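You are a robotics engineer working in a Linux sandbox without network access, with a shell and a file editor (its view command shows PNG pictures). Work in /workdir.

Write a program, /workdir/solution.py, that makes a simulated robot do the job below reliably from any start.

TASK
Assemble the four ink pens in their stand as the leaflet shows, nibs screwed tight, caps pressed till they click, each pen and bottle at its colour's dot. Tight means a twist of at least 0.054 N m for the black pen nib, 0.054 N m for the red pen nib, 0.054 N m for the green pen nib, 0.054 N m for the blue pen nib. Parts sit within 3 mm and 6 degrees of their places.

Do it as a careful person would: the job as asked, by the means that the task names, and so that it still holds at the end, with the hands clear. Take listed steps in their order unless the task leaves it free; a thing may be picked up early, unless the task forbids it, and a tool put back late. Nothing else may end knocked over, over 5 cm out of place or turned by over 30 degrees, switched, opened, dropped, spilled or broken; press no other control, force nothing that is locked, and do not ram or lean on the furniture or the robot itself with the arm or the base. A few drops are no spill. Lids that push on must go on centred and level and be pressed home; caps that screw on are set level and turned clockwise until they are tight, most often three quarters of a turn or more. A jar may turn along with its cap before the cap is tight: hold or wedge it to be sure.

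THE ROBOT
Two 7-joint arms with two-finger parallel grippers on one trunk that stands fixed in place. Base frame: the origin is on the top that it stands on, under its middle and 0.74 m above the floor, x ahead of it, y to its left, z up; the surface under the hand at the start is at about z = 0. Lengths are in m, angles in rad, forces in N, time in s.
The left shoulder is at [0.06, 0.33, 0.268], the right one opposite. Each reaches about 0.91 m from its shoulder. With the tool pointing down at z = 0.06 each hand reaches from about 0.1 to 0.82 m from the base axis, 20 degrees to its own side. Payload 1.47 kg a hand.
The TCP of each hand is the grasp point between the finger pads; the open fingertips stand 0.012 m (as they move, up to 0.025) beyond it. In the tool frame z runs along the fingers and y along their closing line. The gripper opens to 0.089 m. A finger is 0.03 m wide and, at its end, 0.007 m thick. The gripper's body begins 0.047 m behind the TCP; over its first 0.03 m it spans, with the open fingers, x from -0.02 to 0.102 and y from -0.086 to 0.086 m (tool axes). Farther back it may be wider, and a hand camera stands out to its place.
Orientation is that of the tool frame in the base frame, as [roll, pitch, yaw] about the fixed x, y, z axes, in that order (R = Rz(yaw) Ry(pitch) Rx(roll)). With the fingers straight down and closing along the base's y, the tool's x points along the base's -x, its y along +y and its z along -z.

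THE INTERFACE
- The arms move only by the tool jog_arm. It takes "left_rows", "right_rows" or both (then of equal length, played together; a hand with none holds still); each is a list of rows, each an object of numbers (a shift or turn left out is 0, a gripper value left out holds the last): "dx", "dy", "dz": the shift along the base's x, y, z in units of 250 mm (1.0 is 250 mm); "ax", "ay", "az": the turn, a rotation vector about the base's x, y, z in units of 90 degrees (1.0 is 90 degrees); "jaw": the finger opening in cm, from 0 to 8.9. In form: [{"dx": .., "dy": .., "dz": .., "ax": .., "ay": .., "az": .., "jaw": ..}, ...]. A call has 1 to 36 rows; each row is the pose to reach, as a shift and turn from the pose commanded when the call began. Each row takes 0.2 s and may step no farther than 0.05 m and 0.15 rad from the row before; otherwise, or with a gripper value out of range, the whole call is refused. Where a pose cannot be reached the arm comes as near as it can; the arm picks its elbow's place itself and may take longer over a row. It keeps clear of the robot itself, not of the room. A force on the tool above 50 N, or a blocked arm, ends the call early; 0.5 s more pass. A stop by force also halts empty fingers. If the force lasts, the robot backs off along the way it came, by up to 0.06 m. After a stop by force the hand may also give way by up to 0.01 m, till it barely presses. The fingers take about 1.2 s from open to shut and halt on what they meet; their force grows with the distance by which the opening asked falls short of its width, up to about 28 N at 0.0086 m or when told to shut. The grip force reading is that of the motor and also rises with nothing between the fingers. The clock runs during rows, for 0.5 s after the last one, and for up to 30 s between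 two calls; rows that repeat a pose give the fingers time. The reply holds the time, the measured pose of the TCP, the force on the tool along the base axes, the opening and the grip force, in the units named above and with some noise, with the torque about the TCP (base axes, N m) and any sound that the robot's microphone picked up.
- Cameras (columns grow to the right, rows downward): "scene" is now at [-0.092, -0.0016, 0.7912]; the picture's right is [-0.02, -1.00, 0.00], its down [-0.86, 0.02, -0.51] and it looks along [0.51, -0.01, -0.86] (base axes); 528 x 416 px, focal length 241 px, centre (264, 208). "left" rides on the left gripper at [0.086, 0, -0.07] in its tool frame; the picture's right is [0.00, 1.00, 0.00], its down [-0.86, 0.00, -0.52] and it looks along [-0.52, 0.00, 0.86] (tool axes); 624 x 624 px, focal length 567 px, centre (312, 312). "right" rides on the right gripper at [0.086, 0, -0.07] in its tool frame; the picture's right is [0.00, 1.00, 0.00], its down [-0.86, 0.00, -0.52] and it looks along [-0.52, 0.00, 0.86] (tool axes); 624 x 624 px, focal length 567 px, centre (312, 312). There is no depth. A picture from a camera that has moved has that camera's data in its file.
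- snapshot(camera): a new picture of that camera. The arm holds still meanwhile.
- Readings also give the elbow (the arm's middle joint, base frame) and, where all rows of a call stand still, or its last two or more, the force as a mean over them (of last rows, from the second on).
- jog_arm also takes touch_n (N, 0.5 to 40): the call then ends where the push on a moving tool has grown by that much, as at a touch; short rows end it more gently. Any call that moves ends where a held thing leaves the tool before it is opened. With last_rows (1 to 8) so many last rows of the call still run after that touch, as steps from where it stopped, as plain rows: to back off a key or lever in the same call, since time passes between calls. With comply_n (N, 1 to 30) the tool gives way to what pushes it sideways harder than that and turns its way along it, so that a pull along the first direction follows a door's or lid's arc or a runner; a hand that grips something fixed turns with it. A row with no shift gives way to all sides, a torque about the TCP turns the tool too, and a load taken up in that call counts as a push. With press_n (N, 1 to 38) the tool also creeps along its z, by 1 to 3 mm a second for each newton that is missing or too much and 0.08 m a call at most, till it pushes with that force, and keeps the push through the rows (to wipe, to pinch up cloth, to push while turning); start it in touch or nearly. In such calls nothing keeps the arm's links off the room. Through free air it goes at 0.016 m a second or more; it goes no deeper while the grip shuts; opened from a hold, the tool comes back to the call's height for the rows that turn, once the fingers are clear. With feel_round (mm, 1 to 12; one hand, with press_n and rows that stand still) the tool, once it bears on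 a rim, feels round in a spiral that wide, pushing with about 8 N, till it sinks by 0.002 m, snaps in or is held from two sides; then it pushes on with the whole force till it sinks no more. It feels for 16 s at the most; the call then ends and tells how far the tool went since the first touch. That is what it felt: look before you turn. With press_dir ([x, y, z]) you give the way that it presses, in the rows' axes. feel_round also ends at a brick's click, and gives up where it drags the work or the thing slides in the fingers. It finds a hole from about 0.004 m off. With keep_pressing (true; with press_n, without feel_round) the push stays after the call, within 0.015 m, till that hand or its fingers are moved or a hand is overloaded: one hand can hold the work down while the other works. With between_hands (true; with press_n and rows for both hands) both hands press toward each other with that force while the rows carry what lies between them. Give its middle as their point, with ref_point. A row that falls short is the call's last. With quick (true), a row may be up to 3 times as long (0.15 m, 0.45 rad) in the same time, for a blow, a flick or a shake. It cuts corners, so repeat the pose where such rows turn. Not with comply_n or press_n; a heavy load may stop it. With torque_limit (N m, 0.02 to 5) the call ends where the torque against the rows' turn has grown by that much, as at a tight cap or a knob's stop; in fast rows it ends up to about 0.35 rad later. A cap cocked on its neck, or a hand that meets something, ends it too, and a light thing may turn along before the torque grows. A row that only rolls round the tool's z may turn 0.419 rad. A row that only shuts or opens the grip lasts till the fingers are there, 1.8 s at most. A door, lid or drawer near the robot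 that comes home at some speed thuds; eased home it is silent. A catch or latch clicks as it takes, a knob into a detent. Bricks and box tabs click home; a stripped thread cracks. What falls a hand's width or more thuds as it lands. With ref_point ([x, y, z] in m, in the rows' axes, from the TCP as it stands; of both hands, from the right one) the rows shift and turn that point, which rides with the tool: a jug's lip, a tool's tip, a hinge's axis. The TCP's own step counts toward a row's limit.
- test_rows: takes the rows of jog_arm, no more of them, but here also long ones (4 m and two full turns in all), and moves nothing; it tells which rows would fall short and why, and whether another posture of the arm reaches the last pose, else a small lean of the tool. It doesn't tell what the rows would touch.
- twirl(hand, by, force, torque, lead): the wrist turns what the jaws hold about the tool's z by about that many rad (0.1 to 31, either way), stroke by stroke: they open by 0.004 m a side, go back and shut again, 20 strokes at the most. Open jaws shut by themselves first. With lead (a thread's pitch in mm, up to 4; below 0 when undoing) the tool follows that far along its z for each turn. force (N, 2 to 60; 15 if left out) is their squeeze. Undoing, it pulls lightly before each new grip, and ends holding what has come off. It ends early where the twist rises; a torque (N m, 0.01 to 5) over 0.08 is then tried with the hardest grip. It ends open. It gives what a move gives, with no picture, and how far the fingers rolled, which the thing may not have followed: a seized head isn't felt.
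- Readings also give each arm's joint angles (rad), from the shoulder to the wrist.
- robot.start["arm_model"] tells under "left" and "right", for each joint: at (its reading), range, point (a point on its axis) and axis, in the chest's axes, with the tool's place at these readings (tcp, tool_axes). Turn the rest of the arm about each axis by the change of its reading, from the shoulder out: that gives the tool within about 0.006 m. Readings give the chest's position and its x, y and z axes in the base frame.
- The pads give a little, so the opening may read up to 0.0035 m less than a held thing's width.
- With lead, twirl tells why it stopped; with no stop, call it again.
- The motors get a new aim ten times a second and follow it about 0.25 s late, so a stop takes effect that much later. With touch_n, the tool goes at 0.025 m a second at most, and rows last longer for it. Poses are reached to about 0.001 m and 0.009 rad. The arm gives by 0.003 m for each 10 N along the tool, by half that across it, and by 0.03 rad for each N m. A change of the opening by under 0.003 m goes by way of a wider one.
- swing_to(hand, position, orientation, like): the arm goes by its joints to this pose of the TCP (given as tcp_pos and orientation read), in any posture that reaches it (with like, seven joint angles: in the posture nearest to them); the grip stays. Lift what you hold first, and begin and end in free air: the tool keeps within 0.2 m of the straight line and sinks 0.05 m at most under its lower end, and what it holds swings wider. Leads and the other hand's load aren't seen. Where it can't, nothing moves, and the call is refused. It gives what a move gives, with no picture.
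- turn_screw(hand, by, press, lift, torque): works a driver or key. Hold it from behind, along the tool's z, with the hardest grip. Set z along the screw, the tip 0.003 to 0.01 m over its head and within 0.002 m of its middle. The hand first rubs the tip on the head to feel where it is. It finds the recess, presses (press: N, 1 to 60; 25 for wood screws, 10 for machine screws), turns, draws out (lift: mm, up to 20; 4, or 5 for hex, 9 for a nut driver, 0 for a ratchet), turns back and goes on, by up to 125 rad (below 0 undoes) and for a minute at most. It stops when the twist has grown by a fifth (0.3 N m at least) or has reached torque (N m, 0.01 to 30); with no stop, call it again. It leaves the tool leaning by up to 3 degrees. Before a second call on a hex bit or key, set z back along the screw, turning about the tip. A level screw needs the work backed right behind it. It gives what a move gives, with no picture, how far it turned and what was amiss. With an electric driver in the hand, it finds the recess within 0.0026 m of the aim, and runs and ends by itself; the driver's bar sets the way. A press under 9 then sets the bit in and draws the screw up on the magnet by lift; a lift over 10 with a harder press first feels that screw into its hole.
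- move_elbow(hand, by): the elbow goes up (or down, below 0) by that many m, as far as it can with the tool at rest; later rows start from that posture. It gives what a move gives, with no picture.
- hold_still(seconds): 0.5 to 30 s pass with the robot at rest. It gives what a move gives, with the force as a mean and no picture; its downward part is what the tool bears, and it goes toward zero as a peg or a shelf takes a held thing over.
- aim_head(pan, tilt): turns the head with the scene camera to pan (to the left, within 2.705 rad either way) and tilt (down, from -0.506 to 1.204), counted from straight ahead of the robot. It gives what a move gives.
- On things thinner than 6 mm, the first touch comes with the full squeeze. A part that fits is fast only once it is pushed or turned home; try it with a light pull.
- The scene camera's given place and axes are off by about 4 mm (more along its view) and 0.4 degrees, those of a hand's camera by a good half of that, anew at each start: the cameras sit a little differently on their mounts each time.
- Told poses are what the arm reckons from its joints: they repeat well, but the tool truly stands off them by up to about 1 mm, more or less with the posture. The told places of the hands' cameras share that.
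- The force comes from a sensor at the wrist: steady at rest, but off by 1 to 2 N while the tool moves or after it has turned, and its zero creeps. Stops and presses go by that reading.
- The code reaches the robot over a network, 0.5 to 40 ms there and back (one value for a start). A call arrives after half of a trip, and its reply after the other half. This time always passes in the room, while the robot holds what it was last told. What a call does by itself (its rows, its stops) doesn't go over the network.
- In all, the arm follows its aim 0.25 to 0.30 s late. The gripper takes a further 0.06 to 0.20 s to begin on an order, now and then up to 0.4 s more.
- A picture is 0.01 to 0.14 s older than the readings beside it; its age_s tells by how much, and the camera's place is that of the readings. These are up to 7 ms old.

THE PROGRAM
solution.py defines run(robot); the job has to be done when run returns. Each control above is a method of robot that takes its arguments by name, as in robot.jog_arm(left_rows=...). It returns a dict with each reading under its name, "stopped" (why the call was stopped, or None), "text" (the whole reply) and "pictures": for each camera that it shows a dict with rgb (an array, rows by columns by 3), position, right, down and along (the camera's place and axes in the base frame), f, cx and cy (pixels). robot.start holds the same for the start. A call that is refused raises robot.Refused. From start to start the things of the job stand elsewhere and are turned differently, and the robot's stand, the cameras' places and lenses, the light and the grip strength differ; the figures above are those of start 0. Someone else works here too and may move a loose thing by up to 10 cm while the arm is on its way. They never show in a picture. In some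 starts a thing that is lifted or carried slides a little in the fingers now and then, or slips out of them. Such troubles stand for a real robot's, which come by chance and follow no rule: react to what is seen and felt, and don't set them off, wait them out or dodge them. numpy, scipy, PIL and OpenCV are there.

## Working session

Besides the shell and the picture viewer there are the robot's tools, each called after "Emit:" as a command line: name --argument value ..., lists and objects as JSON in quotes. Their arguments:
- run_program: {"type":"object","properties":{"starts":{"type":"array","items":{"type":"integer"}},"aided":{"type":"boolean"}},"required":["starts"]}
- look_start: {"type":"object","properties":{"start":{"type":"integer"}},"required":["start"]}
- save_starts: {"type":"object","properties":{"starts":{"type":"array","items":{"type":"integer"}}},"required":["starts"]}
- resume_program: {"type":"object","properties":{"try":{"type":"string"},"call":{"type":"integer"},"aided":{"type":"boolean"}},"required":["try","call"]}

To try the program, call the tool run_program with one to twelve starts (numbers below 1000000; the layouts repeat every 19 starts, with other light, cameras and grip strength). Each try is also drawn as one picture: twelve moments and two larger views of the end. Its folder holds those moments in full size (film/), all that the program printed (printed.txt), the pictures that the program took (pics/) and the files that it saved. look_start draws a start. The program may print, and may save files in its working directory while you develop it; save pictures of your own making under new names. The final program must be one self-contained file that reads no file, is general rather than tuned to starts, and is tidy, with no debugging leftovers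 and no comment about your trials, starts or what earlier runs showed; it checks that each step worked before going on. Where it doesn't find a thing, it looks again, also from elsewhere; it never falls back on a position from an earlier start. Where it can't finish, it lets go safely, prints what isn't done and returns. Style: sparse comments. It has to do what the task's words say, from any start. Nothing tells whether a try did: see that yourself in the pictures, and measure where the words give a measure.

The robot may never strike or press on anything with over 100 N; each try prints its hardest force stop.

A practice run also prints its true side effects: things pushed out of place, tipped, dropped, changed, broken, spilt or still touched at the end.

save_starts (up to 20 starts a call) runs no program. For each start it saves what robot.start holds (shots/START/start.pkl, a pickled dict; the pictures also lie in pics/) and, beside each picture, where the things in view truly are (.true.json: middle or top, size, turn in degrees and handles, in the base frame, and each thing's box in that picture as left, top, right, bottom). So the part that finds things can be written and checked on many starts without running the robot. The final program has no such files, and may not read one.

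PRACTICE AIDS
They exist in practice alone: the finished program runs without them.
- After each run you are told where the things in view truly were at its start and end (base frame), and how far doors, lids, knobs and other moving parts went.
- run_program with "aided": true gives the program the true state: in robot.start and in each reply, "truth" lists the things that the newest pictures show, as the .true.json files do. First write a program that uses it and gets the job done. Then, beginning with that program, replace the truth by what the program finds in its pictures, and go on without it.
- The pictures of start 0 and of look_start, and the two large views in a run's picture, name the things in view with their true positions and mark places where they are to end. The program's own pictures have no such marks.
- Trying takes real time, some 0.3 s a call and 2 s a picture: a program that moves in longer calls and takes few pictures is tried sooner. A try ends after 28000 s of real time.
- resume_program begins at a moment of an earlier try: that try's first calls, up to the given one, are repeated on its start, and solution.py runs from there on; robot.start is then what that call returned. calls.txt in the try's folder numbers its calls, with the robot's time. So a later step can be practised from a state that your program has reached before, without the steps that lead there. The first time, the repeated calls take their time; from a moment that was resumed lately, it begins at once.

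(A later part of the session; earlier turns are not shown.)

View /workdir/pics/a.png

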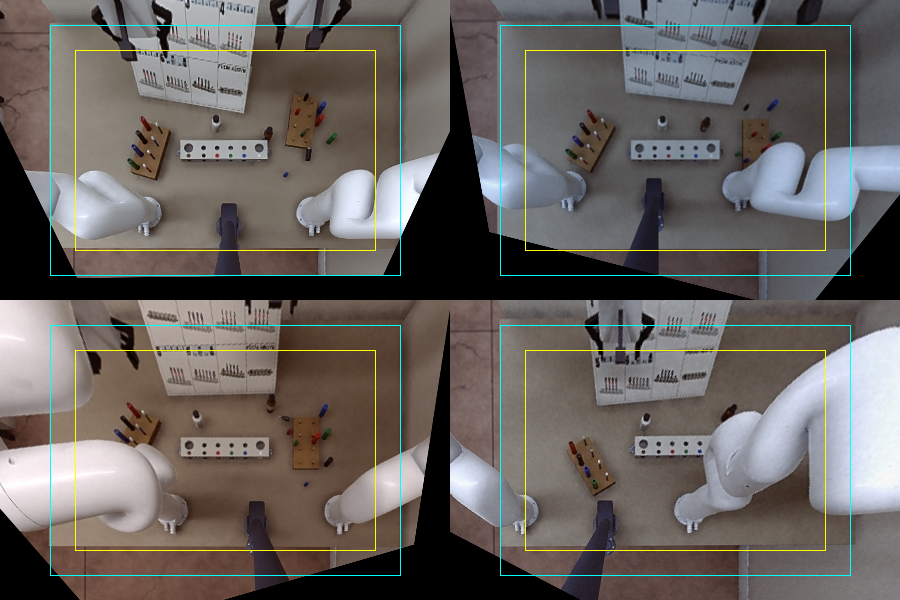

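```bash
cd /workdir/dev; ls; wc -l src/*.py; cp -r src src_ctx8; cat src/50_plan.py
```

```text
base0.py
build.sh
c1.py
cal0.npy
e.py
ed.py
final.py
final_027.py
fits0.pkl
fits1.pkl
h.py
lg.sh
lib.py
mock.sh
mos.py
o1.txt
o2.txt
old_70_job_v1.txt
pv.py
q.py
sit.py
src
src_ctx4
src_ctx5
src_ctx6
src_ctx7
t1.py
t10.py
t11.py
t12.py
t13.py
t14.py
t15.py
t16.py
t17.py
t18.py
t19.py
t2.py
t20.py
t21.py
t22.py
t23.py
t24.py
t25.py
t26.py
t27.py
t28.py
t29.py
t3.py
t30.py
t31.py
t32.py
t33.py
t34.py
t35.py
t36.py
t37.py
t38.py
t39.py
t4.py
t40.py
t41.py
t42.py
t43.py
t5.py
t50.py
t51.py
t52.py
t53.py
t6.py
t7.py
t8.py
t9.py
tab.py
tr.py
tt.py
v0.py
v1.py
v2.py
v3.py
v4.py
v5.py
vis0.py
x_base.py
x_collect.py
x_drop0.py
x_force.py
x_grip.py
x_log.py
x_phys1.py
x_phys2.py
x_reach.py
x_swing.py
   120 src/00_head.py
   170 src/10_shapes.py
   181 src/20_picture.py
    85 src/30_find.py
   192 src/35_parts.py
   234 src/40_arm.py
   200 src/50_plan.py
   234 src/55_scene.py
   206 src/60_hands.py
   493 src/70_job.py
  2115 total
# ---------------------------------------------------------------- keeping clear

SAFE_HEIGHT = 0.105
LINK_RADIUS = 0.06
TIP_GAP = 1.5 * MM
JAW_MARGIN = 10 * MM
NECK_SLIDE = 28 * MM
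GRIPS = {"barrel": (56, 64), "cartridge": (59,), "nib": (7, 10.5, 14), "cap": (20, 27), "bottle": (20, 26, 31)}
SLANTS = [(0, 0)] + list(itertools.product((0.25, -0.25, 0.5, -0.5, 0.75, -0.75, 1, -1), (0, 7 * MM, 11 * MM)))
PINCHES = ([(0, aside * MM) for aside in (0, 7, -7, 12, -12, 15, -15)]
           + [(tilt, 0) for tilt in (0.35, -0.35, 0.7, -0.7, 1, -1)])


def block_points(outline, top, spacing=5 * MM):
    (x0, y0, _), (x1, y1, _) = outline.min(0), outline.max(0)
    xs, ys = (np.linspace(a, b, int((b - a) / spacing) + 2) for a, b in ((x0, x1), (y0, y1)))
    return np.array([(x, y, -depth) for x in xs for y in ys
                     for depth in (np.arange(0, top, spacing) if x in (x0, x1) or y in (y0, y1) else [0])])


def skin_points(shape):
    heights = np.linspace(0, shape.length, int(shape.length / (5 * MM)) + 2)
    return np.vstack([circle(np.interp(z, *shape.profile.T), z, 12) for z in heights])


SKINS = {kind: skin_points(shape) for kind, shape in SHAPES.items()}
SKINS["stand"] = np.vstack([block_points(STAND_OUTLINE, STAND_TOP)]
                           + [block_points(rectangle(-18, 6, y, y + 22) * MM, MM) - UP * 0.02 for y in (-190, 168)])
SKINS["rack"] = block_points(HOLDER_OUTLINE, RACK_TOP)
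SKINS["board"] = np.vstack([block_points(HOLDER_OUTLINE, BOARD_TOP)]
                           + [circle(r * MM, z * MM, 8) + peg for peg in HOLDER_GRID
                              for r, z in ((6, 5), (6, 10), (2, 10))])
SKINS["leaflet"] = np.array([(x, y, z) for y in np.linspace(-0.21, 0.21, 29) for share in np.linspace(0, 1, 20)
                             for x, z in ((0.139 * share, 0.265 * share), (0.193 - 0.1 * share, 0.18 * share))])


def box_gap(points, boxes):
    """The least distance from the points to the boxes."""
    if not len(points):
        return np.inf
    beyond = np.maximum(boxes[:, None, 0] - points, points - boxes[:, None, 1])
    return float((np.linalg.norm(np.maximum(beyond, 0), axis=-1) + np.minimum(beyond.max(-1), 0)).min())


def clearance(tool, boxes, obstacles, within=0.03):
    """How far boxes that ride with the tool stay from the obstacles, up to `within`."""
    local = tool.inverse()(obstacles)
    near = ((local > boxes[:, 0].min(0) - within) & (local < boxes[:, 1].max(0) + within)).all(1)
    return min(within, box_gap(local[near], boxes))


def lowest(tool, boxes):
    return float(tool.p[2] + np.minimum(boxes[:, 0] * tool.R[2], boxes[:, 1] * tool.R[2]).sum(1).min())


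def link_balls(chain, joints):
    """Centres of balls that cover the wrist and the forearm."""
    tool, points, _ = chain.forward(joints)
    bend = tool.p - tool.axis * ((tool.p - points[5]) @ tool.axis)
    corners = [points[6], bend, points[5], points[3]]
    return np.vstack([np.linspace(a, b, n) for a, b, n in zip(corners, corners[1:], (3, 3, 8))])


def link_clearance(chain, joints, obstacles):
    balls = link_balls(chain, joints)
    near = obstacles[obstacles[:, 2] > balls[:, 2].min() - LINK_RADIUS - 0.04]
    return cdist(balls, near).min(initial=balls[:, 2].min()) - LINK_RADIUS


def strain(chain, joints):
    """A cost for postures near the joints' limits."""
    return float((ramp(chain.room(joints), np.array([0.5, 0.4, 0.5, 0.25, 0.5, 0.4, 1.0]), -0.1) ** 2).sum())


def hand_boxes(jaw, held=None):
    """Boxes round the hand and what it holds. A bottle may slide down until the fingers catch its neck."""
    boxes = [finger_boxes(jaw), BODY_BOXES]
    if held:
        skin = held.pose(np.vstack([SKINS[held.kind], -UP * NECK_SLIDE * (held.kind == "bottle")]))
        boxes.append([[skin.min(0), skin.max(0)]])
    return np.vstack(boxes)


def outposts(chain, joints):
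    """Centres of balls that cover what stands out farthest from the arm: also its elbow and its camera."""
    tool, points, axes = chain.forward(joints)
    return np.vstack([link_balls(chain, joints), points[3] + np.outer([-0.09, 0.09], axes[3]),
                      tool([[0, 0, -0.02], [0.05, 0, -0.08]])])


def arm_skin(chain, joints):
    """Points round an arm that the other arm keeps away from."""
    tool, points, _ = chain.forward(joints)
    ball = LINK_RADIUS * unit(np.array([v for v in itertools.product((-1.0, 0, 1), repeat=3) if any(v)]))
    corners = np.vstack([box_corners(box) for box in hand_boxes(WIDE_OPEN)])
    upper_arm = np.linspace(chain.shoulder - 0.03 * UP, points[3], 12)
    return np.vstack([(link_balls(chain, joints)[:, None] + ball).reshape(-1, 3),
                      (upper_arm[:, None] + circle(0.115, 0, 24)).reshape(-1, 3),
                      (tool(corners)[:, None] + 0.3 * ball[::2]).reshape(-1, 3)])


def route(arm, goal, obstacles, wall_gap, jaw):
    """Poses and joint angles along a swing above all loose things, from over the hand to over the goal."""
    def clear(pose, joints):
        return (lowest(pose, boxes) > SAFE_HEIGHT - 8 * MM and clearance(pose, boxes, obstacles) > margin
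                and link_clearance(chain, joints, obstacles) > margin - 0.01 and wall_gap(chain, joints) > margin)

    chain, boxes = arm.chain, hand_boxes(jaw, arm.held)
    for margin, height in itertools.product((0.015, 0.005), np.arange(SAFE_HEIGHT, 0.4, 0.015)):
        first, last = (pose.shifted(UP * max(0, height - lowest(pose, boxes))) for pose in (arm.aim, goal))
        begin, end = chain.solve(first, arm.joints), chain.posture(last)
        if end is None:
            continue
        if begin is None:
            first, begin = arm.aim, arm.joints
        count = int(max(norm(last.p - first.p) / 0.02, norm(end - begin) / 0.1)) + 2
        angles = np.linspace(begin, end, count)
        way = list(zip([first] + [chain.forward(joints)[0] for joints in angles[1:-1]] + [last], angles))
        if all(clear(*stop) for stop in way[:0:-1]):
            return way
    raise OutOfReach(f"the {arm.side} arm has no clear way")


def standing_grasps(part):
    """A tilted hand, held back a little, gets at places close to the arm's own base."""
    def grasp(yaw):
        tool = tool_pose(part.at(height * MM + fingertip(part.shape.width)), yaw)
        tool = tool.turned(tool.R[:, 1] * tilt, part.at((height + 8) * MM))
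        return tool.shifted(-back * unit(tool.axis * [1, 1, 0]))

    yaws = part.pose.yaw + np.radians(np.arange(0, 360, 60 if part.kind == "barrel" else 15))
    for (tilt, back), (rank, height) in itertools.product(SLANTS, enumerate(GRIPS[part.kind])):
        yield 0.4 * rank + 3 * abs(tilt) + 100 * back, [grasp(yaw) for yaw in yaws]


def pinch(point, yaw, tilt, aside, depth, width):
    """The tool with the lowest part of its pads round this point and reaching this far below it."""
    tool = tool_pose(np.zeros(3), yaw, np.cross(UP, heading(yaw)) * tilt)
    return tool.shifted(point - depth * UP - tool([aside - np.sign(tilt) * PAD_HALF, 0, fingertip(width)]))


def lying_grasps(part, floor):
    """The hand leans over the part's top end, so that it need not turn quite level to hold the part upright."""
    way, slope = bearing(part.pose.axis), np.arcsin(part.pose.axis[2])
    grips = enumerate(GRIPS[part.kind])
    for (rank, height), camera, lean in itertools.product(grips, (1, -1), np.radians([10, 20, 30, 40, 50, 60])):
        point, angle = part.at(height * MM), lean + slope
        depth = min(point[2] - floor(point)[0] - TIP_GAP, 10 * MM)
        if 0.15 < angle < 1.2 and depth > MM:
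            tool = tool_pose(np.zeros(3), way + PI * (camera < 0), np.cross(UP, heading(way)) * lean)
            crossing = camera * (min(depth / np.sin(lean), 2 * PAD_HALF - 6 * MM) - PAD_HALF)
            tool = tool.shifted(point - tool([crossing, 0, fingertip(part.shape.width)]))
            yield 0.2 * rank + 2 * abs(angle - 0.5), [tool]


def seating_grasps(part, floor):
    """Ways to hold the part for its seat: each with its cost and the tool poses that take it up that way."""
    return standing_grasps(part) if part.upright else lying_grasps(part, floor)


def side_pinches(part, floor):
    """Grasps that are good enough to move the part elsewhere, however it lies."""
    stout = part.shape.profile[part.shape.profile[:, 1] > 0.95 * part.shape.radius, 0]
    step = 180 if abs(part.pose.axis[2]) < 0.95 else 15
    yaws = bearing(part.pose.axis) + np.radians(np.arange(0, 360, step))
    for height, (tilt, aside) in itertools.product(np.linspace(stout[0] + 4 * MM, stout[-1] - 4 * MM, 7), PINCHES):
        point = part.at(height)
        depth = min(point[2] - floor(point)[0] - TIP_GAP, 9 * MM)
        for shallow, depth in enumerate((depth, 2.5 * MM) if depth > 5 * MM else [depth]):
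            if part.top - point[2] < 0.045 and depth > 1.5 * MM:
                cost = 20 * abs(height - stout.mean()) + 2 * abs(tilt) + 40 * abs(aside) + 0.6 * shallow
                yield cost, [pinch(point, yaw, tilt, aside, depth, part.shape.width) for yaw in yaws]


def end_pinches(part, floor):
    """Grasps by both ends, for a part that lies along a wall."""
    length = part.shape.length
    lower = min(part.at(0)[2], part.at(length)[2])
    depth = part.middle[2] - max(floor(part.middle, 0)[0] + TIP_GAP, lower - 9 * MM)
    if abs(part.pose.axis[2]) < 0.4 and depth > 1.5 * MM:
        for (tilt, aside), skew in itertools.product(PINCHES, np.array([0, 3, -3, 6, -6]) * MM):
            yaws = bearing(part.pose.axis) + 2 * skew / length + np.array([PI, -PI]) / 2
            if not (tilt and skew):
                cost, offset = 2 * abs(tilt) + 40 * abs(aside) + 60 * abs(skew), aside - np.sign(aside) * abs(skew)
                yield cost, [pinch(part.middle, yaw, tilt, offset, depth, length) for yaw in yaws]


def gripped(part, tool, opening=0.0):
    """The part in the tool's frame once the fingers have centred it; the opening tells flats from corners."""
    held = part.placed(tool.inverse() @ part.pose)
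    pose = held.pose
    if held.endwise:
        pose = pose.turned(swing(pose.axis, unit(pose.axis * [0, 1, 0])), held.middle)
        return part.placed(pose.shifted(held.middle * [0, -1, 0]))
    waist = pose.p + pose.axis * ((PAD_MIDDLE - pose.p) @ pose.axis)
    pose = pose.turned(swing(pose.axis, unit(pose.axis * [1, 0, 1])), waist).shifted(waist * [0, -1, 0])
    across = turn(pose.axis * PI / 6 * (opening > part.shape.width + 1.5 * MM))[:, 1]
    return part.placed(Pose(pose.p, np.column_stack([np.cross(across, pose.axis), across, pose.axis])))
```

```bash
cd /workdir/dev; cat src/55_scene.py; cat src/60_hands.py
```

```text
# ---------------------------------------------------------------- the scene

WORK_AREA = np.array([0.4, 0.6])
ALL_PARTS = (list(itertools.product(("barrel", "cartridge", "nib", "cap"), INKS))
             + [("bottle", filling) for filling in FILLINGS])
RESTING_TILTS = {"barrel": [90], "cartridge": [90], "nib": [90, 108], "cap": [90], "bottle": [90]}


class Scene:
    """Where things were last seen."""

    def __init__(self, stand):
        self.fixtures = {"stand": stand}
        self.places = {}
        self.parts = {}
        self.lost = {}
        self.seated = set()

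    @property
    def stand(self):
        return self.fixtures["stand"]

    @property
    def pens(self):
        return [self.parts[key] for key in self.seated]

    def put(self, part):
        self.lost.pop(part.key, None)
        self.parts[part.key] = part

    def lose(self, key):
        """The part has to be seen again; until then the hands keep clear of its last place."""
        if key in self.parts:
            self.lost[key] = self.parts.pop(key)

    def place_leaflet(self, pictures):
        leaflet = find_leaflet(pictures)
        if leaflet:
            self.fixtures["leaflet"] = leaflet

    def blocks(self):
        return [(self.fixtures[name], outline) for name, outline in OUTLINES.items() if name in self.fixtures]

    def floor(self, points, margin=3 * MM):
        """The height of the surface under each point."""
        points = np.atleast_2d(points)
        heights = np.zeros(len(points))
        for pose, outline in self.blocks():
            local = pose.inverse()(points)
            heights[((local > outline.min(0) - margin) & (local < outline.max(0) + margin))[:, :2].all(1)] = pose.p[2]
        return heights

    def on_table(self, points, margin=0.0):
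        return (np.abs(self.stand.inverse()(points)[:, :2]) < WORK_AREA + margin).all(1)

    def sunk(self, part):
        """How deep a standing part is in a hole."""
        depth = self.floor(part.pose.p)[0] - part.pose.p[2]
        return min(depth, 22 * MM) if part.upright and depth > 5 * MM else 0.0

    def others(self, key):
        return [part for part in self.parts.values() if part.key != key]

    def obstacles(self, *but):
        parts = [part for key, part in (self.parts | self.lost).items() if key not in but]
        return np.vstack([pose(SKINS[name]) for name, pose in self.fixtures.items()]
                         + [part.pose(SKINS[part.kind]) for part in parts])

    def evidence(self, pictures, parts):
        evidence = Evidence(pictures)
        if "leaflet" in self.fixtures:
            evidence.cover(self.fixtures["leaflet"](LEAFLET_PRINT))
        for y in np.r_[PEN_HOLES, WELLS]:
            for spot in STAND_MARKS:
                evidence.cover(self.stand(spot + [0, y, 0]))
        for pose, outline in self.blocks():
            evidence.cover_shade(pose(outline) * [1, 1, 0])
        for part in parts:
            evidence.account_for(part)
        return evidence

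    def likeness(self, part, evidence):
        score, views = evidence.likeness(telltales(*part.key, self.sunk(part)), part.pose.p[None], part.pose.axis[None])
        return float(score[0]), float(views[0])

    def fit(self, part, pictures, slack=2 * MM, free=False):
        """The part fitted to the pictures' edges, and the share of its edges that was found."""
        def place(x, _=None):
            return part.pose.turned(x[3:], part.middle).shifted(x[:3])

        lift, lean = (slack, 0.1) if free else (0.4 * MM, 0.004)
        spin = 0.1 if part.kind == "barrel" or not part.upright else 1e-3
        reach = int(np.clip(2.5 * slack * max(picture.scale(part.middle) for picture in pictures), 5, 24))
        sunk = self.sunk(part)
        x, support = fit_edges(part.shape, pictures, place, [slack, slack, lift, lean, lean, spin], (reach, 4, 3),
                               self.others(part.key), part.pose.p[2] + sunk + MM if sunk else -1)
        return part.placed(place(x)), support

    def guesses(self, kind, height, blobs, leaning):
        """Ways in which a part could make these blobs: rows of its point at this height, its bearing and its tilt.

        Each set of rows comes with their spread and with how deep the part is then in a hole.
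        """
        def rows(tilt, z):
            spots = np.array([picture.on_plane(centre, z) for picture, centre in blobs]).reshape(-1, 3)
            ways = np.arange(18) * PI / 9 if tilt else [0]
            return np.array([(*spot, way, tilt) for spot in spots[self.on_table(spots)] for way in ways]).reshape(-1, 5)

        floors = 0, BOARD_TOP, RACK_TOP, STAND_TOP
        for tilt, floor in itertools.product(np.radians([0] + RESTING_TILTS[kind]), floors):
            resting = rows(tilt, floor + ((SHAPES[kind].profile - [height, 0]) @ [-np.cos(tilt), np.sin(tilt)]).max())
            yield resting[np.abs(self.floor(resting[:, :3]) - floor) < MM], [3 * MM, 3 * MM, 0, 0.12, 0], 0.0
        if "rack" in self.fixtures and kind in ("barrel", "cartridge"):
            rack, sunk = self.fixtures["rack"], RACK_TOP - RACK_FLOOR
            holes = rack(HOLDER_GRID + UP * (height - sunk))
            yield np.array([(*hole, rack.yaw, 0) for hole in holes]), [MM, MM, 0, 0, 0], sunk
        if leaning:
            grid = itertools.product(np.radians(np.arange(20, 170, 20)), np.arange(0.012, 0.1, 0.012))
            yield np.vstack([rows(tilt, z) for tilt, z in grid]), [4 * MM, 4 * MM, 4 * MM, 0.15, 0.15], 0.0

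    def candidates(self, evidence, colour, kinds, leaning):
        """Parts that would explain the blobs of this paint, the likeliest first, and whether their tilt is free."""
        def merit(rows):
            axes = directions(rows[:, 3], rows[:, 4])
            return evidence.likeness(telltales(kind, colour, sunk), rows[:, :3] - height * axes, axes)[0]

        blobs, ranked = list(evidence.blobs(colour)), []
        for kind in sorted(set(kinds)):
            height = telltales(kind, colour)[0][0][[0, -1], 0].mean()
            for rows, spread, sunk in self.guesses(kind, height, blobs, kind == leaning):
                merits = np.concatenate([[]] + [merit(rows[i:i + 4000]) for i in range(0, len(rows), 4000)])
                rows = rows[np.argsort(-merits)[:np.sum(merits > 0.22)]]
                while len(rows):
                    near, free = np.linalg.norm(rows[:, :2] - rows[0, :2], axis=1) < 0.02, spread[4] > 0
                    row, score = climb(merit, rows[near][:200], np.array(spread), *((6, 100) if free else (3, 30)))
                    ranked.append((score, Part(kind, colour, resting_pose(row[:3], height, *row[3:])), free))
                    rows = rows[~near]
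        ranked.sort(key=lambda entry: -entry[0])
        return [(part, free) for score, part, free in ranked if score > 0.3
                and not any(s > score + 0.2 and norm(rival.middle - part.middle) < 0.02 for s, rival, _ in ranked)][:30]

    def settle(self, part, pictures, free):
        """Fits the part as resting on its surface, or as leaning on something if that fits clearly better."""
        fits = [(part, 0.0) if free else self.fit(part, pictures)]
        doubtful = free or 0.35 < fits[0][1] < 0.8 and not self.sunk(part)
        if doubtful and sum(picture.shows(part.middle)[0] for picture in pictures) > 1:
            leaning, support = self.fit(fits[0][0], pictures, 4 * MM, free=True)
            fits.append((leaning, support - 0.1))
        part, support = max(fits, key=lambda fit: fit[1])
        return part, support - 0.1 * (part.pose.axis[2] < -0.95)

    def spot_parts(self, pictures, known=(), wanted=(None, None)):
        """The parts that the pictures show besides the known ones. The wanted one may lean any way."""
        def rating(fit):
            score, views = self.likeness(fit[0], evidence)
            return (score + fit[1] + 0.2 * min(views, 2)) * (score > 0.3 and fit[1] > 0.5 and views > 0.4)

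        evidence = self.evidence(pictures, known)
        taken, found = {part.key for part in known}, []
        for colour in ("green", "blue", "red", "black"):
            for _ in range(3):
                keys = [key for key in ALL_PARTS
                        if key not in taken and colour == ("black" if key[0] == "bottle" else key[1])]
                candidates = self.candidates(evidence, colour, [kind for kind, _ in keys], wanted in keys and wanted[0])
                candidates += [(part, False) for key, part in self.lost.items() if key in keys and not part.upright]
                fits = [self.settle(option, pictures, free) for part, free in candidates
                        for option in lookalikes(part, pictures) if option.key in keys]
                count = len(found)
                while fits and rating(best := max(fits, key=rating)):
                    note("  spotted", best[0], self.likeness(best[0], evidence), best[1])
                    found.append(best[0])
                    taken.add(best[0].key)
                    evidence.account_for(best[0])
                    fits = [fit for fit in fits if fit[0].key not in taken]
                if len(found) == count:
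                    break
        return found

    def in_full_view(self, part, picture):
        skin = part.pose(SKINS[part.kind])
        return np.mean(picture.shows(skin) & ~hidden(picture.pose.p, skin, self.others(part.key))) > 0.9

    def confirm(self, part, pictures, slack=2 * MM):
        """The part refitted, if the pictures show it where it is thought to be."""
        fitted, support = self.fit(part, pictures, slack)
        score = self.likeness(fitted, Evidence(pictures))[0]
        note("  confirm", part, (fitted.middle - part.middle) * 1000, score, support)
        return fitted if score > 0.2 and support > 0.4 and score + support > 0.85 else None

    def confirm_seated(self, part, pictures, highest=0.0):
        """The part refitted, if the pictures show it in this seat, or perched over it up to that height."""
        def place(x, _=None):
            return start.turned([x[3], x[4], 0], start.p).shifted(x[:3])

        fits, lean = [], 0.04 if len(pictures) > 1 else 0.006
        for rise in np.arange(0, max(highest - part.pose.p[2], MM), 4 * MM):
            start = part.pose.shifted(UP * rise)
            x, support = fit_edges(part.shape, pictures, place, [0.7 * MM, 0.7 * MM, 1.5 * MM, lean, lean], (10, 4, 3),
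                                   self.others(part.key), STAND_TOP + MM)
            fits.append((support - 0.1 * (rise > 0), part.placed(place(x))))
        support, fitted = max(fits, key=lambda fit: fit[0])
        score = self.likeness(fitted, Evidence(pictures))[0]
        note("  seated?", part, (fitted.middle - part.middle) * 1000, fitted.pose.axis * 1000, score, support, len(pictures))
        alike = self.shows_pale_end(fitted, pictures) if part.kind == "cartridge" else score > 0.2
        return fitted if support > 0.6 and alike else None

    def shows_pale_end(self, cartridge, pictures):
        """Whether the cartridge's end is evenly bright, where an empty barrel would show its dark bore."""
        verdicts, others = [], [part for part in self.parts.values() if part.colour != cartridge.colour]
        for picture in pictures:
            front = unit((picture.pose.p - cartridge.middle) * [1, 1, 0]) * cartridge.shape.radius
            spots = np.linspace(cartridge.at(66 * MM), cartridge.at(74 * MM), 17) + front
            if (picture.shows(spots) & ~hidden(picture.pose.p, spots, others)).all():
                paleness = sample(picture.image, picture.project(spots)).min(1)
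                verdicts.append(paleness.min() > 0.45 * paleness.max())
        return any(verdicts) and all(verdicts)

    def update(self, pictures, wanted=(None, None)):
        if not pictures:
            return
        floors = {key: self.floor(part.middle)[0] for key, part in self.parts.items() if key not in self.seated}
        for name, pose in find_holders(pictures, self.fixtures).items():
            moved = norm(self.fixtures.get(name, pose).p - pose.p) > 0.01
            self.fixtures[name] = pose
            for key, floor in floors.items():
                if moved and abs(floor - pose.p[2]) < 1.5 * MM:
                    self.lose(key)
        for key in floors.keys() & self.parts.keys():
            if self.likeness(self.parts[key], Evidence(pictures))[1] > 0.8:
                self.lose(key)
        for part in self.spot_parts(pictures, list(self.parts.values()), wanted):
            self.put(part)


# ---------------------------------------------------------------- moving and looking

CALIBRATION_VIEWS = ((1.0, 0.85, 0.23), (1.2, 0.15, 0.24), (2.7, 0.54, 0.2), (4.1, 0.3, 0.3), (4.2, 0.62, 0.2))
SURVEY_VIEWS = ((1.0, 0.7, 0.34), (1.6, 0.2, 0.45), (2.2, 0.7, 0.34))
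CLOSE_VIEWS = ((1.0, 0.7, 0.25), (2.4, 0.4, 0.25), (3.8, 0.6, 0.25))
WALL_BEHIND_STAND, WALL_RIGHT_OF_STAND = 0.51, 0.72


class Worker:
    """The two arms at the table. One works at a time while the other waits aside."""

    def __init__(self, robot):
        self.link = Link(robot)
        self.arms = [Arm(self.link, "left"), Arm(self.link, "right")]
        self.scene = None
        self.barred = []
        self.waiting_skins = {arm: self.waiting_skin(arm) for arm in self.arms}
        self.examined = None
        self.random = np.random.default_rng(0)
        posts = [arm.chain.shoulder * [1, 1, 0] for arm in self.arms] + [HEAD_POST]
        self.body = np.vstack([circle(np.interp(z, [0.08, 0.1, 0.2], [0.071, 0.062, 0.055]), z, 32) + post
                               for post in posts for z in np.arange(0, 0.32, 0.012)])

    def other(self, arm):
        return self.arms[arm is self.arms[0]]

    def waiting_line(self, arm):
        """How far to its own side the arm waits."""
        return max(0.36, 0.47 + arm.sense * self.scene.stand.p[1]) if self.scene else 0.42

    def waiting_pose(self, arm):
        return tool_pose([0.33, arm.sense * self.waiting_line(arm), 0.33], arm.sense * 1.9)

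    def waiting_skin(self, arm):
        return arm_skin(arm.chain, arm.chain.posture(self.waiting_pose(arm)))

    def nearest_arms(self, point):
        """The arms that can work at this point without coming near the other one, the nearer first."""
        near, far = sorted(self.arms, key=lambda arm: abs(point[1] - arm.chain.shoulder[1]))
        central = near.sense * point[1] < self.waiting_line(near) - 0.25
        return [near, far] if central and norm((point - near.chain.shoulder)[:2]) > 0.22 else [near]

    def obstacles(self, *but):
        return np.vstack([self.body, self.scene.obstacles(*but)]) if self.scene else self.body

    def wall_gap(self, chain, joints):
        """How far the arm stays from the walls of the corner that the table stands in."""
        if not self.scene:
            return np.inf
        x, y, _ = self.scene.stand.inverse()(outposts(chain, joints)).T
        return min(WALL_BEHIND_STAND - x.max(), WALL_RIGHT_OF_STAND + y.min()) - LINK_RADIUS

    def effort(self, arm, tool, obstacles):
        """How awkward this pose is for the arm; infinite if it is out of reach or too near to something."""
        if any(arm is which and norm((tool.p - pose.p)[:2]) < 3 * MM and norm(tool.R - pose.R) < 0.2
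               for which, pose in self.barred):
            return np.inf
        joints, neighbour = arm.chain.posture(tool), self.waiting_skins[self.other(arm)]
        if joints is None:
            return np.inf
        gap = min(link_clearance(arm.chain, joints, np.vstack([obstacles, neighbour])),
                  clearance(tool, BODY_BOXES, neighbour, 0.04), self.wall_gap(arm.chain, joints) - 0.01)
        trespass = 2 * ramp(norm((tool.p - self.other(arm).chain.shoulder)[:2]), 0.28, 0.18)
        return strain(arm.chain, joints) + float(ramp(gap, 0.04, 0.01) + trespass) if gap > 0.01 else np.inf

    def travel(self, arm, goal, jaw=None):
        """Goes up, across and down. An empty hand swings by its joints, while a part is carried slowly."""
        def check(reply, pose):
            if reply["stopped"]:
                raise Trouble(f"the {arm.side} arm was stopped: {reply['stopped']}")
            if norm(arm.pose.p - pose.p) > 0.01:
                raise OutOfReach(f"the {arm.side} arm fell short")

        obstacles = np.vstack([self.obstacles(), arm_skin(self.other(arm).chain, self.other(arm).joints)])
        poses, angles = zip(*route(arm, goal, obstacles, self.wall_gap, jaw or arm.opening))
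        if poses[0].p[2] > arm.aim.p[2] + MM or jaw and abs(jaw - arm.opening) > 2 * MM:
            check(arm.move(poses[0], 0.03, jaw=jaw), poses[0])
        legs = int(np.abs(angles[-1] - angles[0])[:6].max() / (0.8 if arm.held else 1.5)) + 1
        for leg in np.array_split(np.arange(1, len(poses)), legs):
            end = leg[-1]
            if arm.held:
                check(arm.follow(in_steps([arm.aim, *poses[leg[0]:end + 1]])), poses[end])
            if not arm.held or np.abs(arm.joints - angles[end]).max() > 0.25:
                check(arm.swing(poses[end], angles[end]), poses[end])
                if np.abs(arm.joints - angles[end])[[1, 3, 4, 5]].max() > 0.15: note("  POSTURE", arm.joints, angles[end])
        if poses[-1].p[2] > goal.p[2] + MM:
            check(arm.move(goal, 0.03), goal)

    def park(self, arm):
        if not arm.parked:
            self.travel(arm, self.waiting_pose(arm), WIDE_OPEN)
            arm.parked = True

    def go(self, arm, goal, jaw=None, then=None):
        """Takes the arm to the goal, and makes sure that it could go on from there to a further pose."""
        self.park(self.other(arm))
        arm.parked = False
        try:
            self.travel(arm, goal, jaw)
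            if then and not arm.reaches(straight(goal, then)):
                raise OutOfReach(f"the {arm.side} arm cannot get down there")
        except Trouble:
            note("  BARRED", __import__("sys").exc_info()[1], goal.p * 1000, goal.axis)
            self.barred.append((arm, goal))
            raise

    def within_reach(self, action, *arguments):
        """Repeats an action while it picks poses that turn out to be beyond the arm; those are then avoided."""
        for _ in range(8):
            with contextlib.suppress(OutOfReach):
                return action(*arguments)
        return action(*arguments)

    def view(self, arm, target, turned, slant, distance):
        """A picture of the target as near to the wished-for view as the arm can take it, in a list of one or none."""
        azimuth, obstacles, boxes = bearing(target - arm.chain.shoulder), self.obstacles(), hand_boxes(WIDE_OPEN)
        pens = [pen for pen in self.scene.pens if norm((pen.middle - target)[:2]) > 0.02] if self.scene else []
        for (slant, distance), more in itertools.product(((slant, distance), (slant, distance + 0.07), (0.85, 0.3)),
                                                         (0, 0.4, -0.4, 0.8, 1.4, 2.2, 3.0)):
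            tool = view_pose(target, azimuth + arm.sense * (turned + more), slant, distance)
            if (lowest(tool, boxes) > 0.08 and clearance(tool, boxes, obstacles) > 0.025
                    and not hidden(tool(CAMERA_AT), target + circle(8 * MM, 0, 4), pens).any()
                    and self.effort(arm, tool, obstacles) < 1):
                with contextlib.suppress(OutOfReach):
                    self.go(arm, tool, WIDE_OPEN)
                    return [arm.look()]
        note("no view", arm.side, target, turned)
        return []

    def views(self, arm, target, wishes, more=0.0):
        return [picture for turned, *rest in wishes for picture in self.view(arm, target, turned + more, *rest)]

    def find_bearings(self):
        """Finds the stand and the leaflet, and calibrates both hand cameras on the stand."""
        for x, y in ((0.31, -0.02), (0.31, 0.15), (0.31, -0.2), (0.42, 0.0), (0.22, 0.0)):
            pictures = self.view(self.arms[y < -0.1], np.array([x, y, 0.03]), 0.95, 0.2, 0.46)
            stand = pictures and find_stand(pictures[0])
            if stand:
                break
        else:
            raise Trouble("the stand is not in sight")
        self.scene = scene = Scene(level(*stand.p[:2], STAND_TOP, stand.yaw))
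        self.waiting_skins = {arm: self.waiting_skin(arm) for arm in self.arms}
        self.arms[1].parked = False
        pictures += self.look_behind_stand(self.arms[0])
        scene.place_leaflet(pictures)
        for arm in self.arms:
            self.calibrate(arm)
            own = [picture for picture in pictures if picture.side == arm.side]
            for picture in own:
                picture.correct(arm)
            pictures += self.views(arm, scene.stand([0.02, 0.32 * arm.sense, 0]), SURVEY_VIEWS)
            if not own:
                pictures += self.look_behind_stand(arm)
        scene.place_leaflet(pictures)
        scene.update(pictures)

    def look_behind_stand(self, arm):
        return [picture for y, turned in ((0.1, 1.0), (-0.1, 0.8))
                for picture in self.view(arm, self.scene.stand([0.12, y * arm.sense, 0]), turned, 0.5, 0.45)]

    def calibrate(self, arm):
        scene, pictures = self.scene, []
        for more in (0.0, 0.5, -0.3):
            pictures += self.views(arm, scene.stand([-0.01, 0, 0]), CALIBRATION_VIEWS, more)
            mount, stand, support = calibrate(pictures, scene.stand)
            note("cal", arm.side, mount.p * 1000, turn_vector(mount.R) * 1000, stand.p * 1000, stand.yaw, support, len(pictures))
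            if support > 0.7 and len(pictures) > 3:
                break
        else:
            raise Trouble(f"the {arm.side} camera does not show the stand clearly")
        if not self.other(arm).calibrated:
            scene.fixtures["stand"] = level(*stand.p[:2], STAND_TOP, stand.yaw)
        arm.mount, arm.offset, arm.calibrated = mount, scene.stand.p - stand.p, True
        for picture in pictures:
            picture.correct(arm)
        arm.white = white_balance(pictures, scene.stand)
        for picture in pictures:
            picture.correct(arm)
        scene.places = read_dots(pictures, scene.stand)

    def look_at(self, target, wishes, more=0.0):
        pictures = []
        for arm in self.nearest_arms(target):
            if len(pictures) < 2:
                pictures += self.views(arm, target, wishes, more)
        return pictures

    def examine(self, key):
        """Looks at the part from close by, and tells whether it is really there."""
        self.scene.lose(key)
        self.scene.update(self.look_at(self.scene.lost[key].middle, CLOSE_VIEWS, self.random.uniform(0, 0.8)), key)
        self.examined = self.scene.parts.get(key)
        return key in self.scene.parts

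    def search(self, key, near):
        """Looks round the table, first near this point, until the part is seen."""
        spots = self.scene.stand([(x, y, 0) for x in (-0.12, 0.12) for y in (-0.46, -0.23, 0, 0.23, 0.46)])
        spots = sorted(spots, key=lambda spot: norm(spot - near))
        for spot, more in [(near, 0.0), (near, 2.8)] + [(spot, self.random.uniform(0, 3)) for spot in spots]:
            self.scene.update(self.look_at(spot * [1, 1, 0] + 0.02 * UP, SURVEY_VIEWS, more), key)
            if key in self.scene.parts and self.examine(key):
                return
        raise Stuck("it is nowhere in sight")
```

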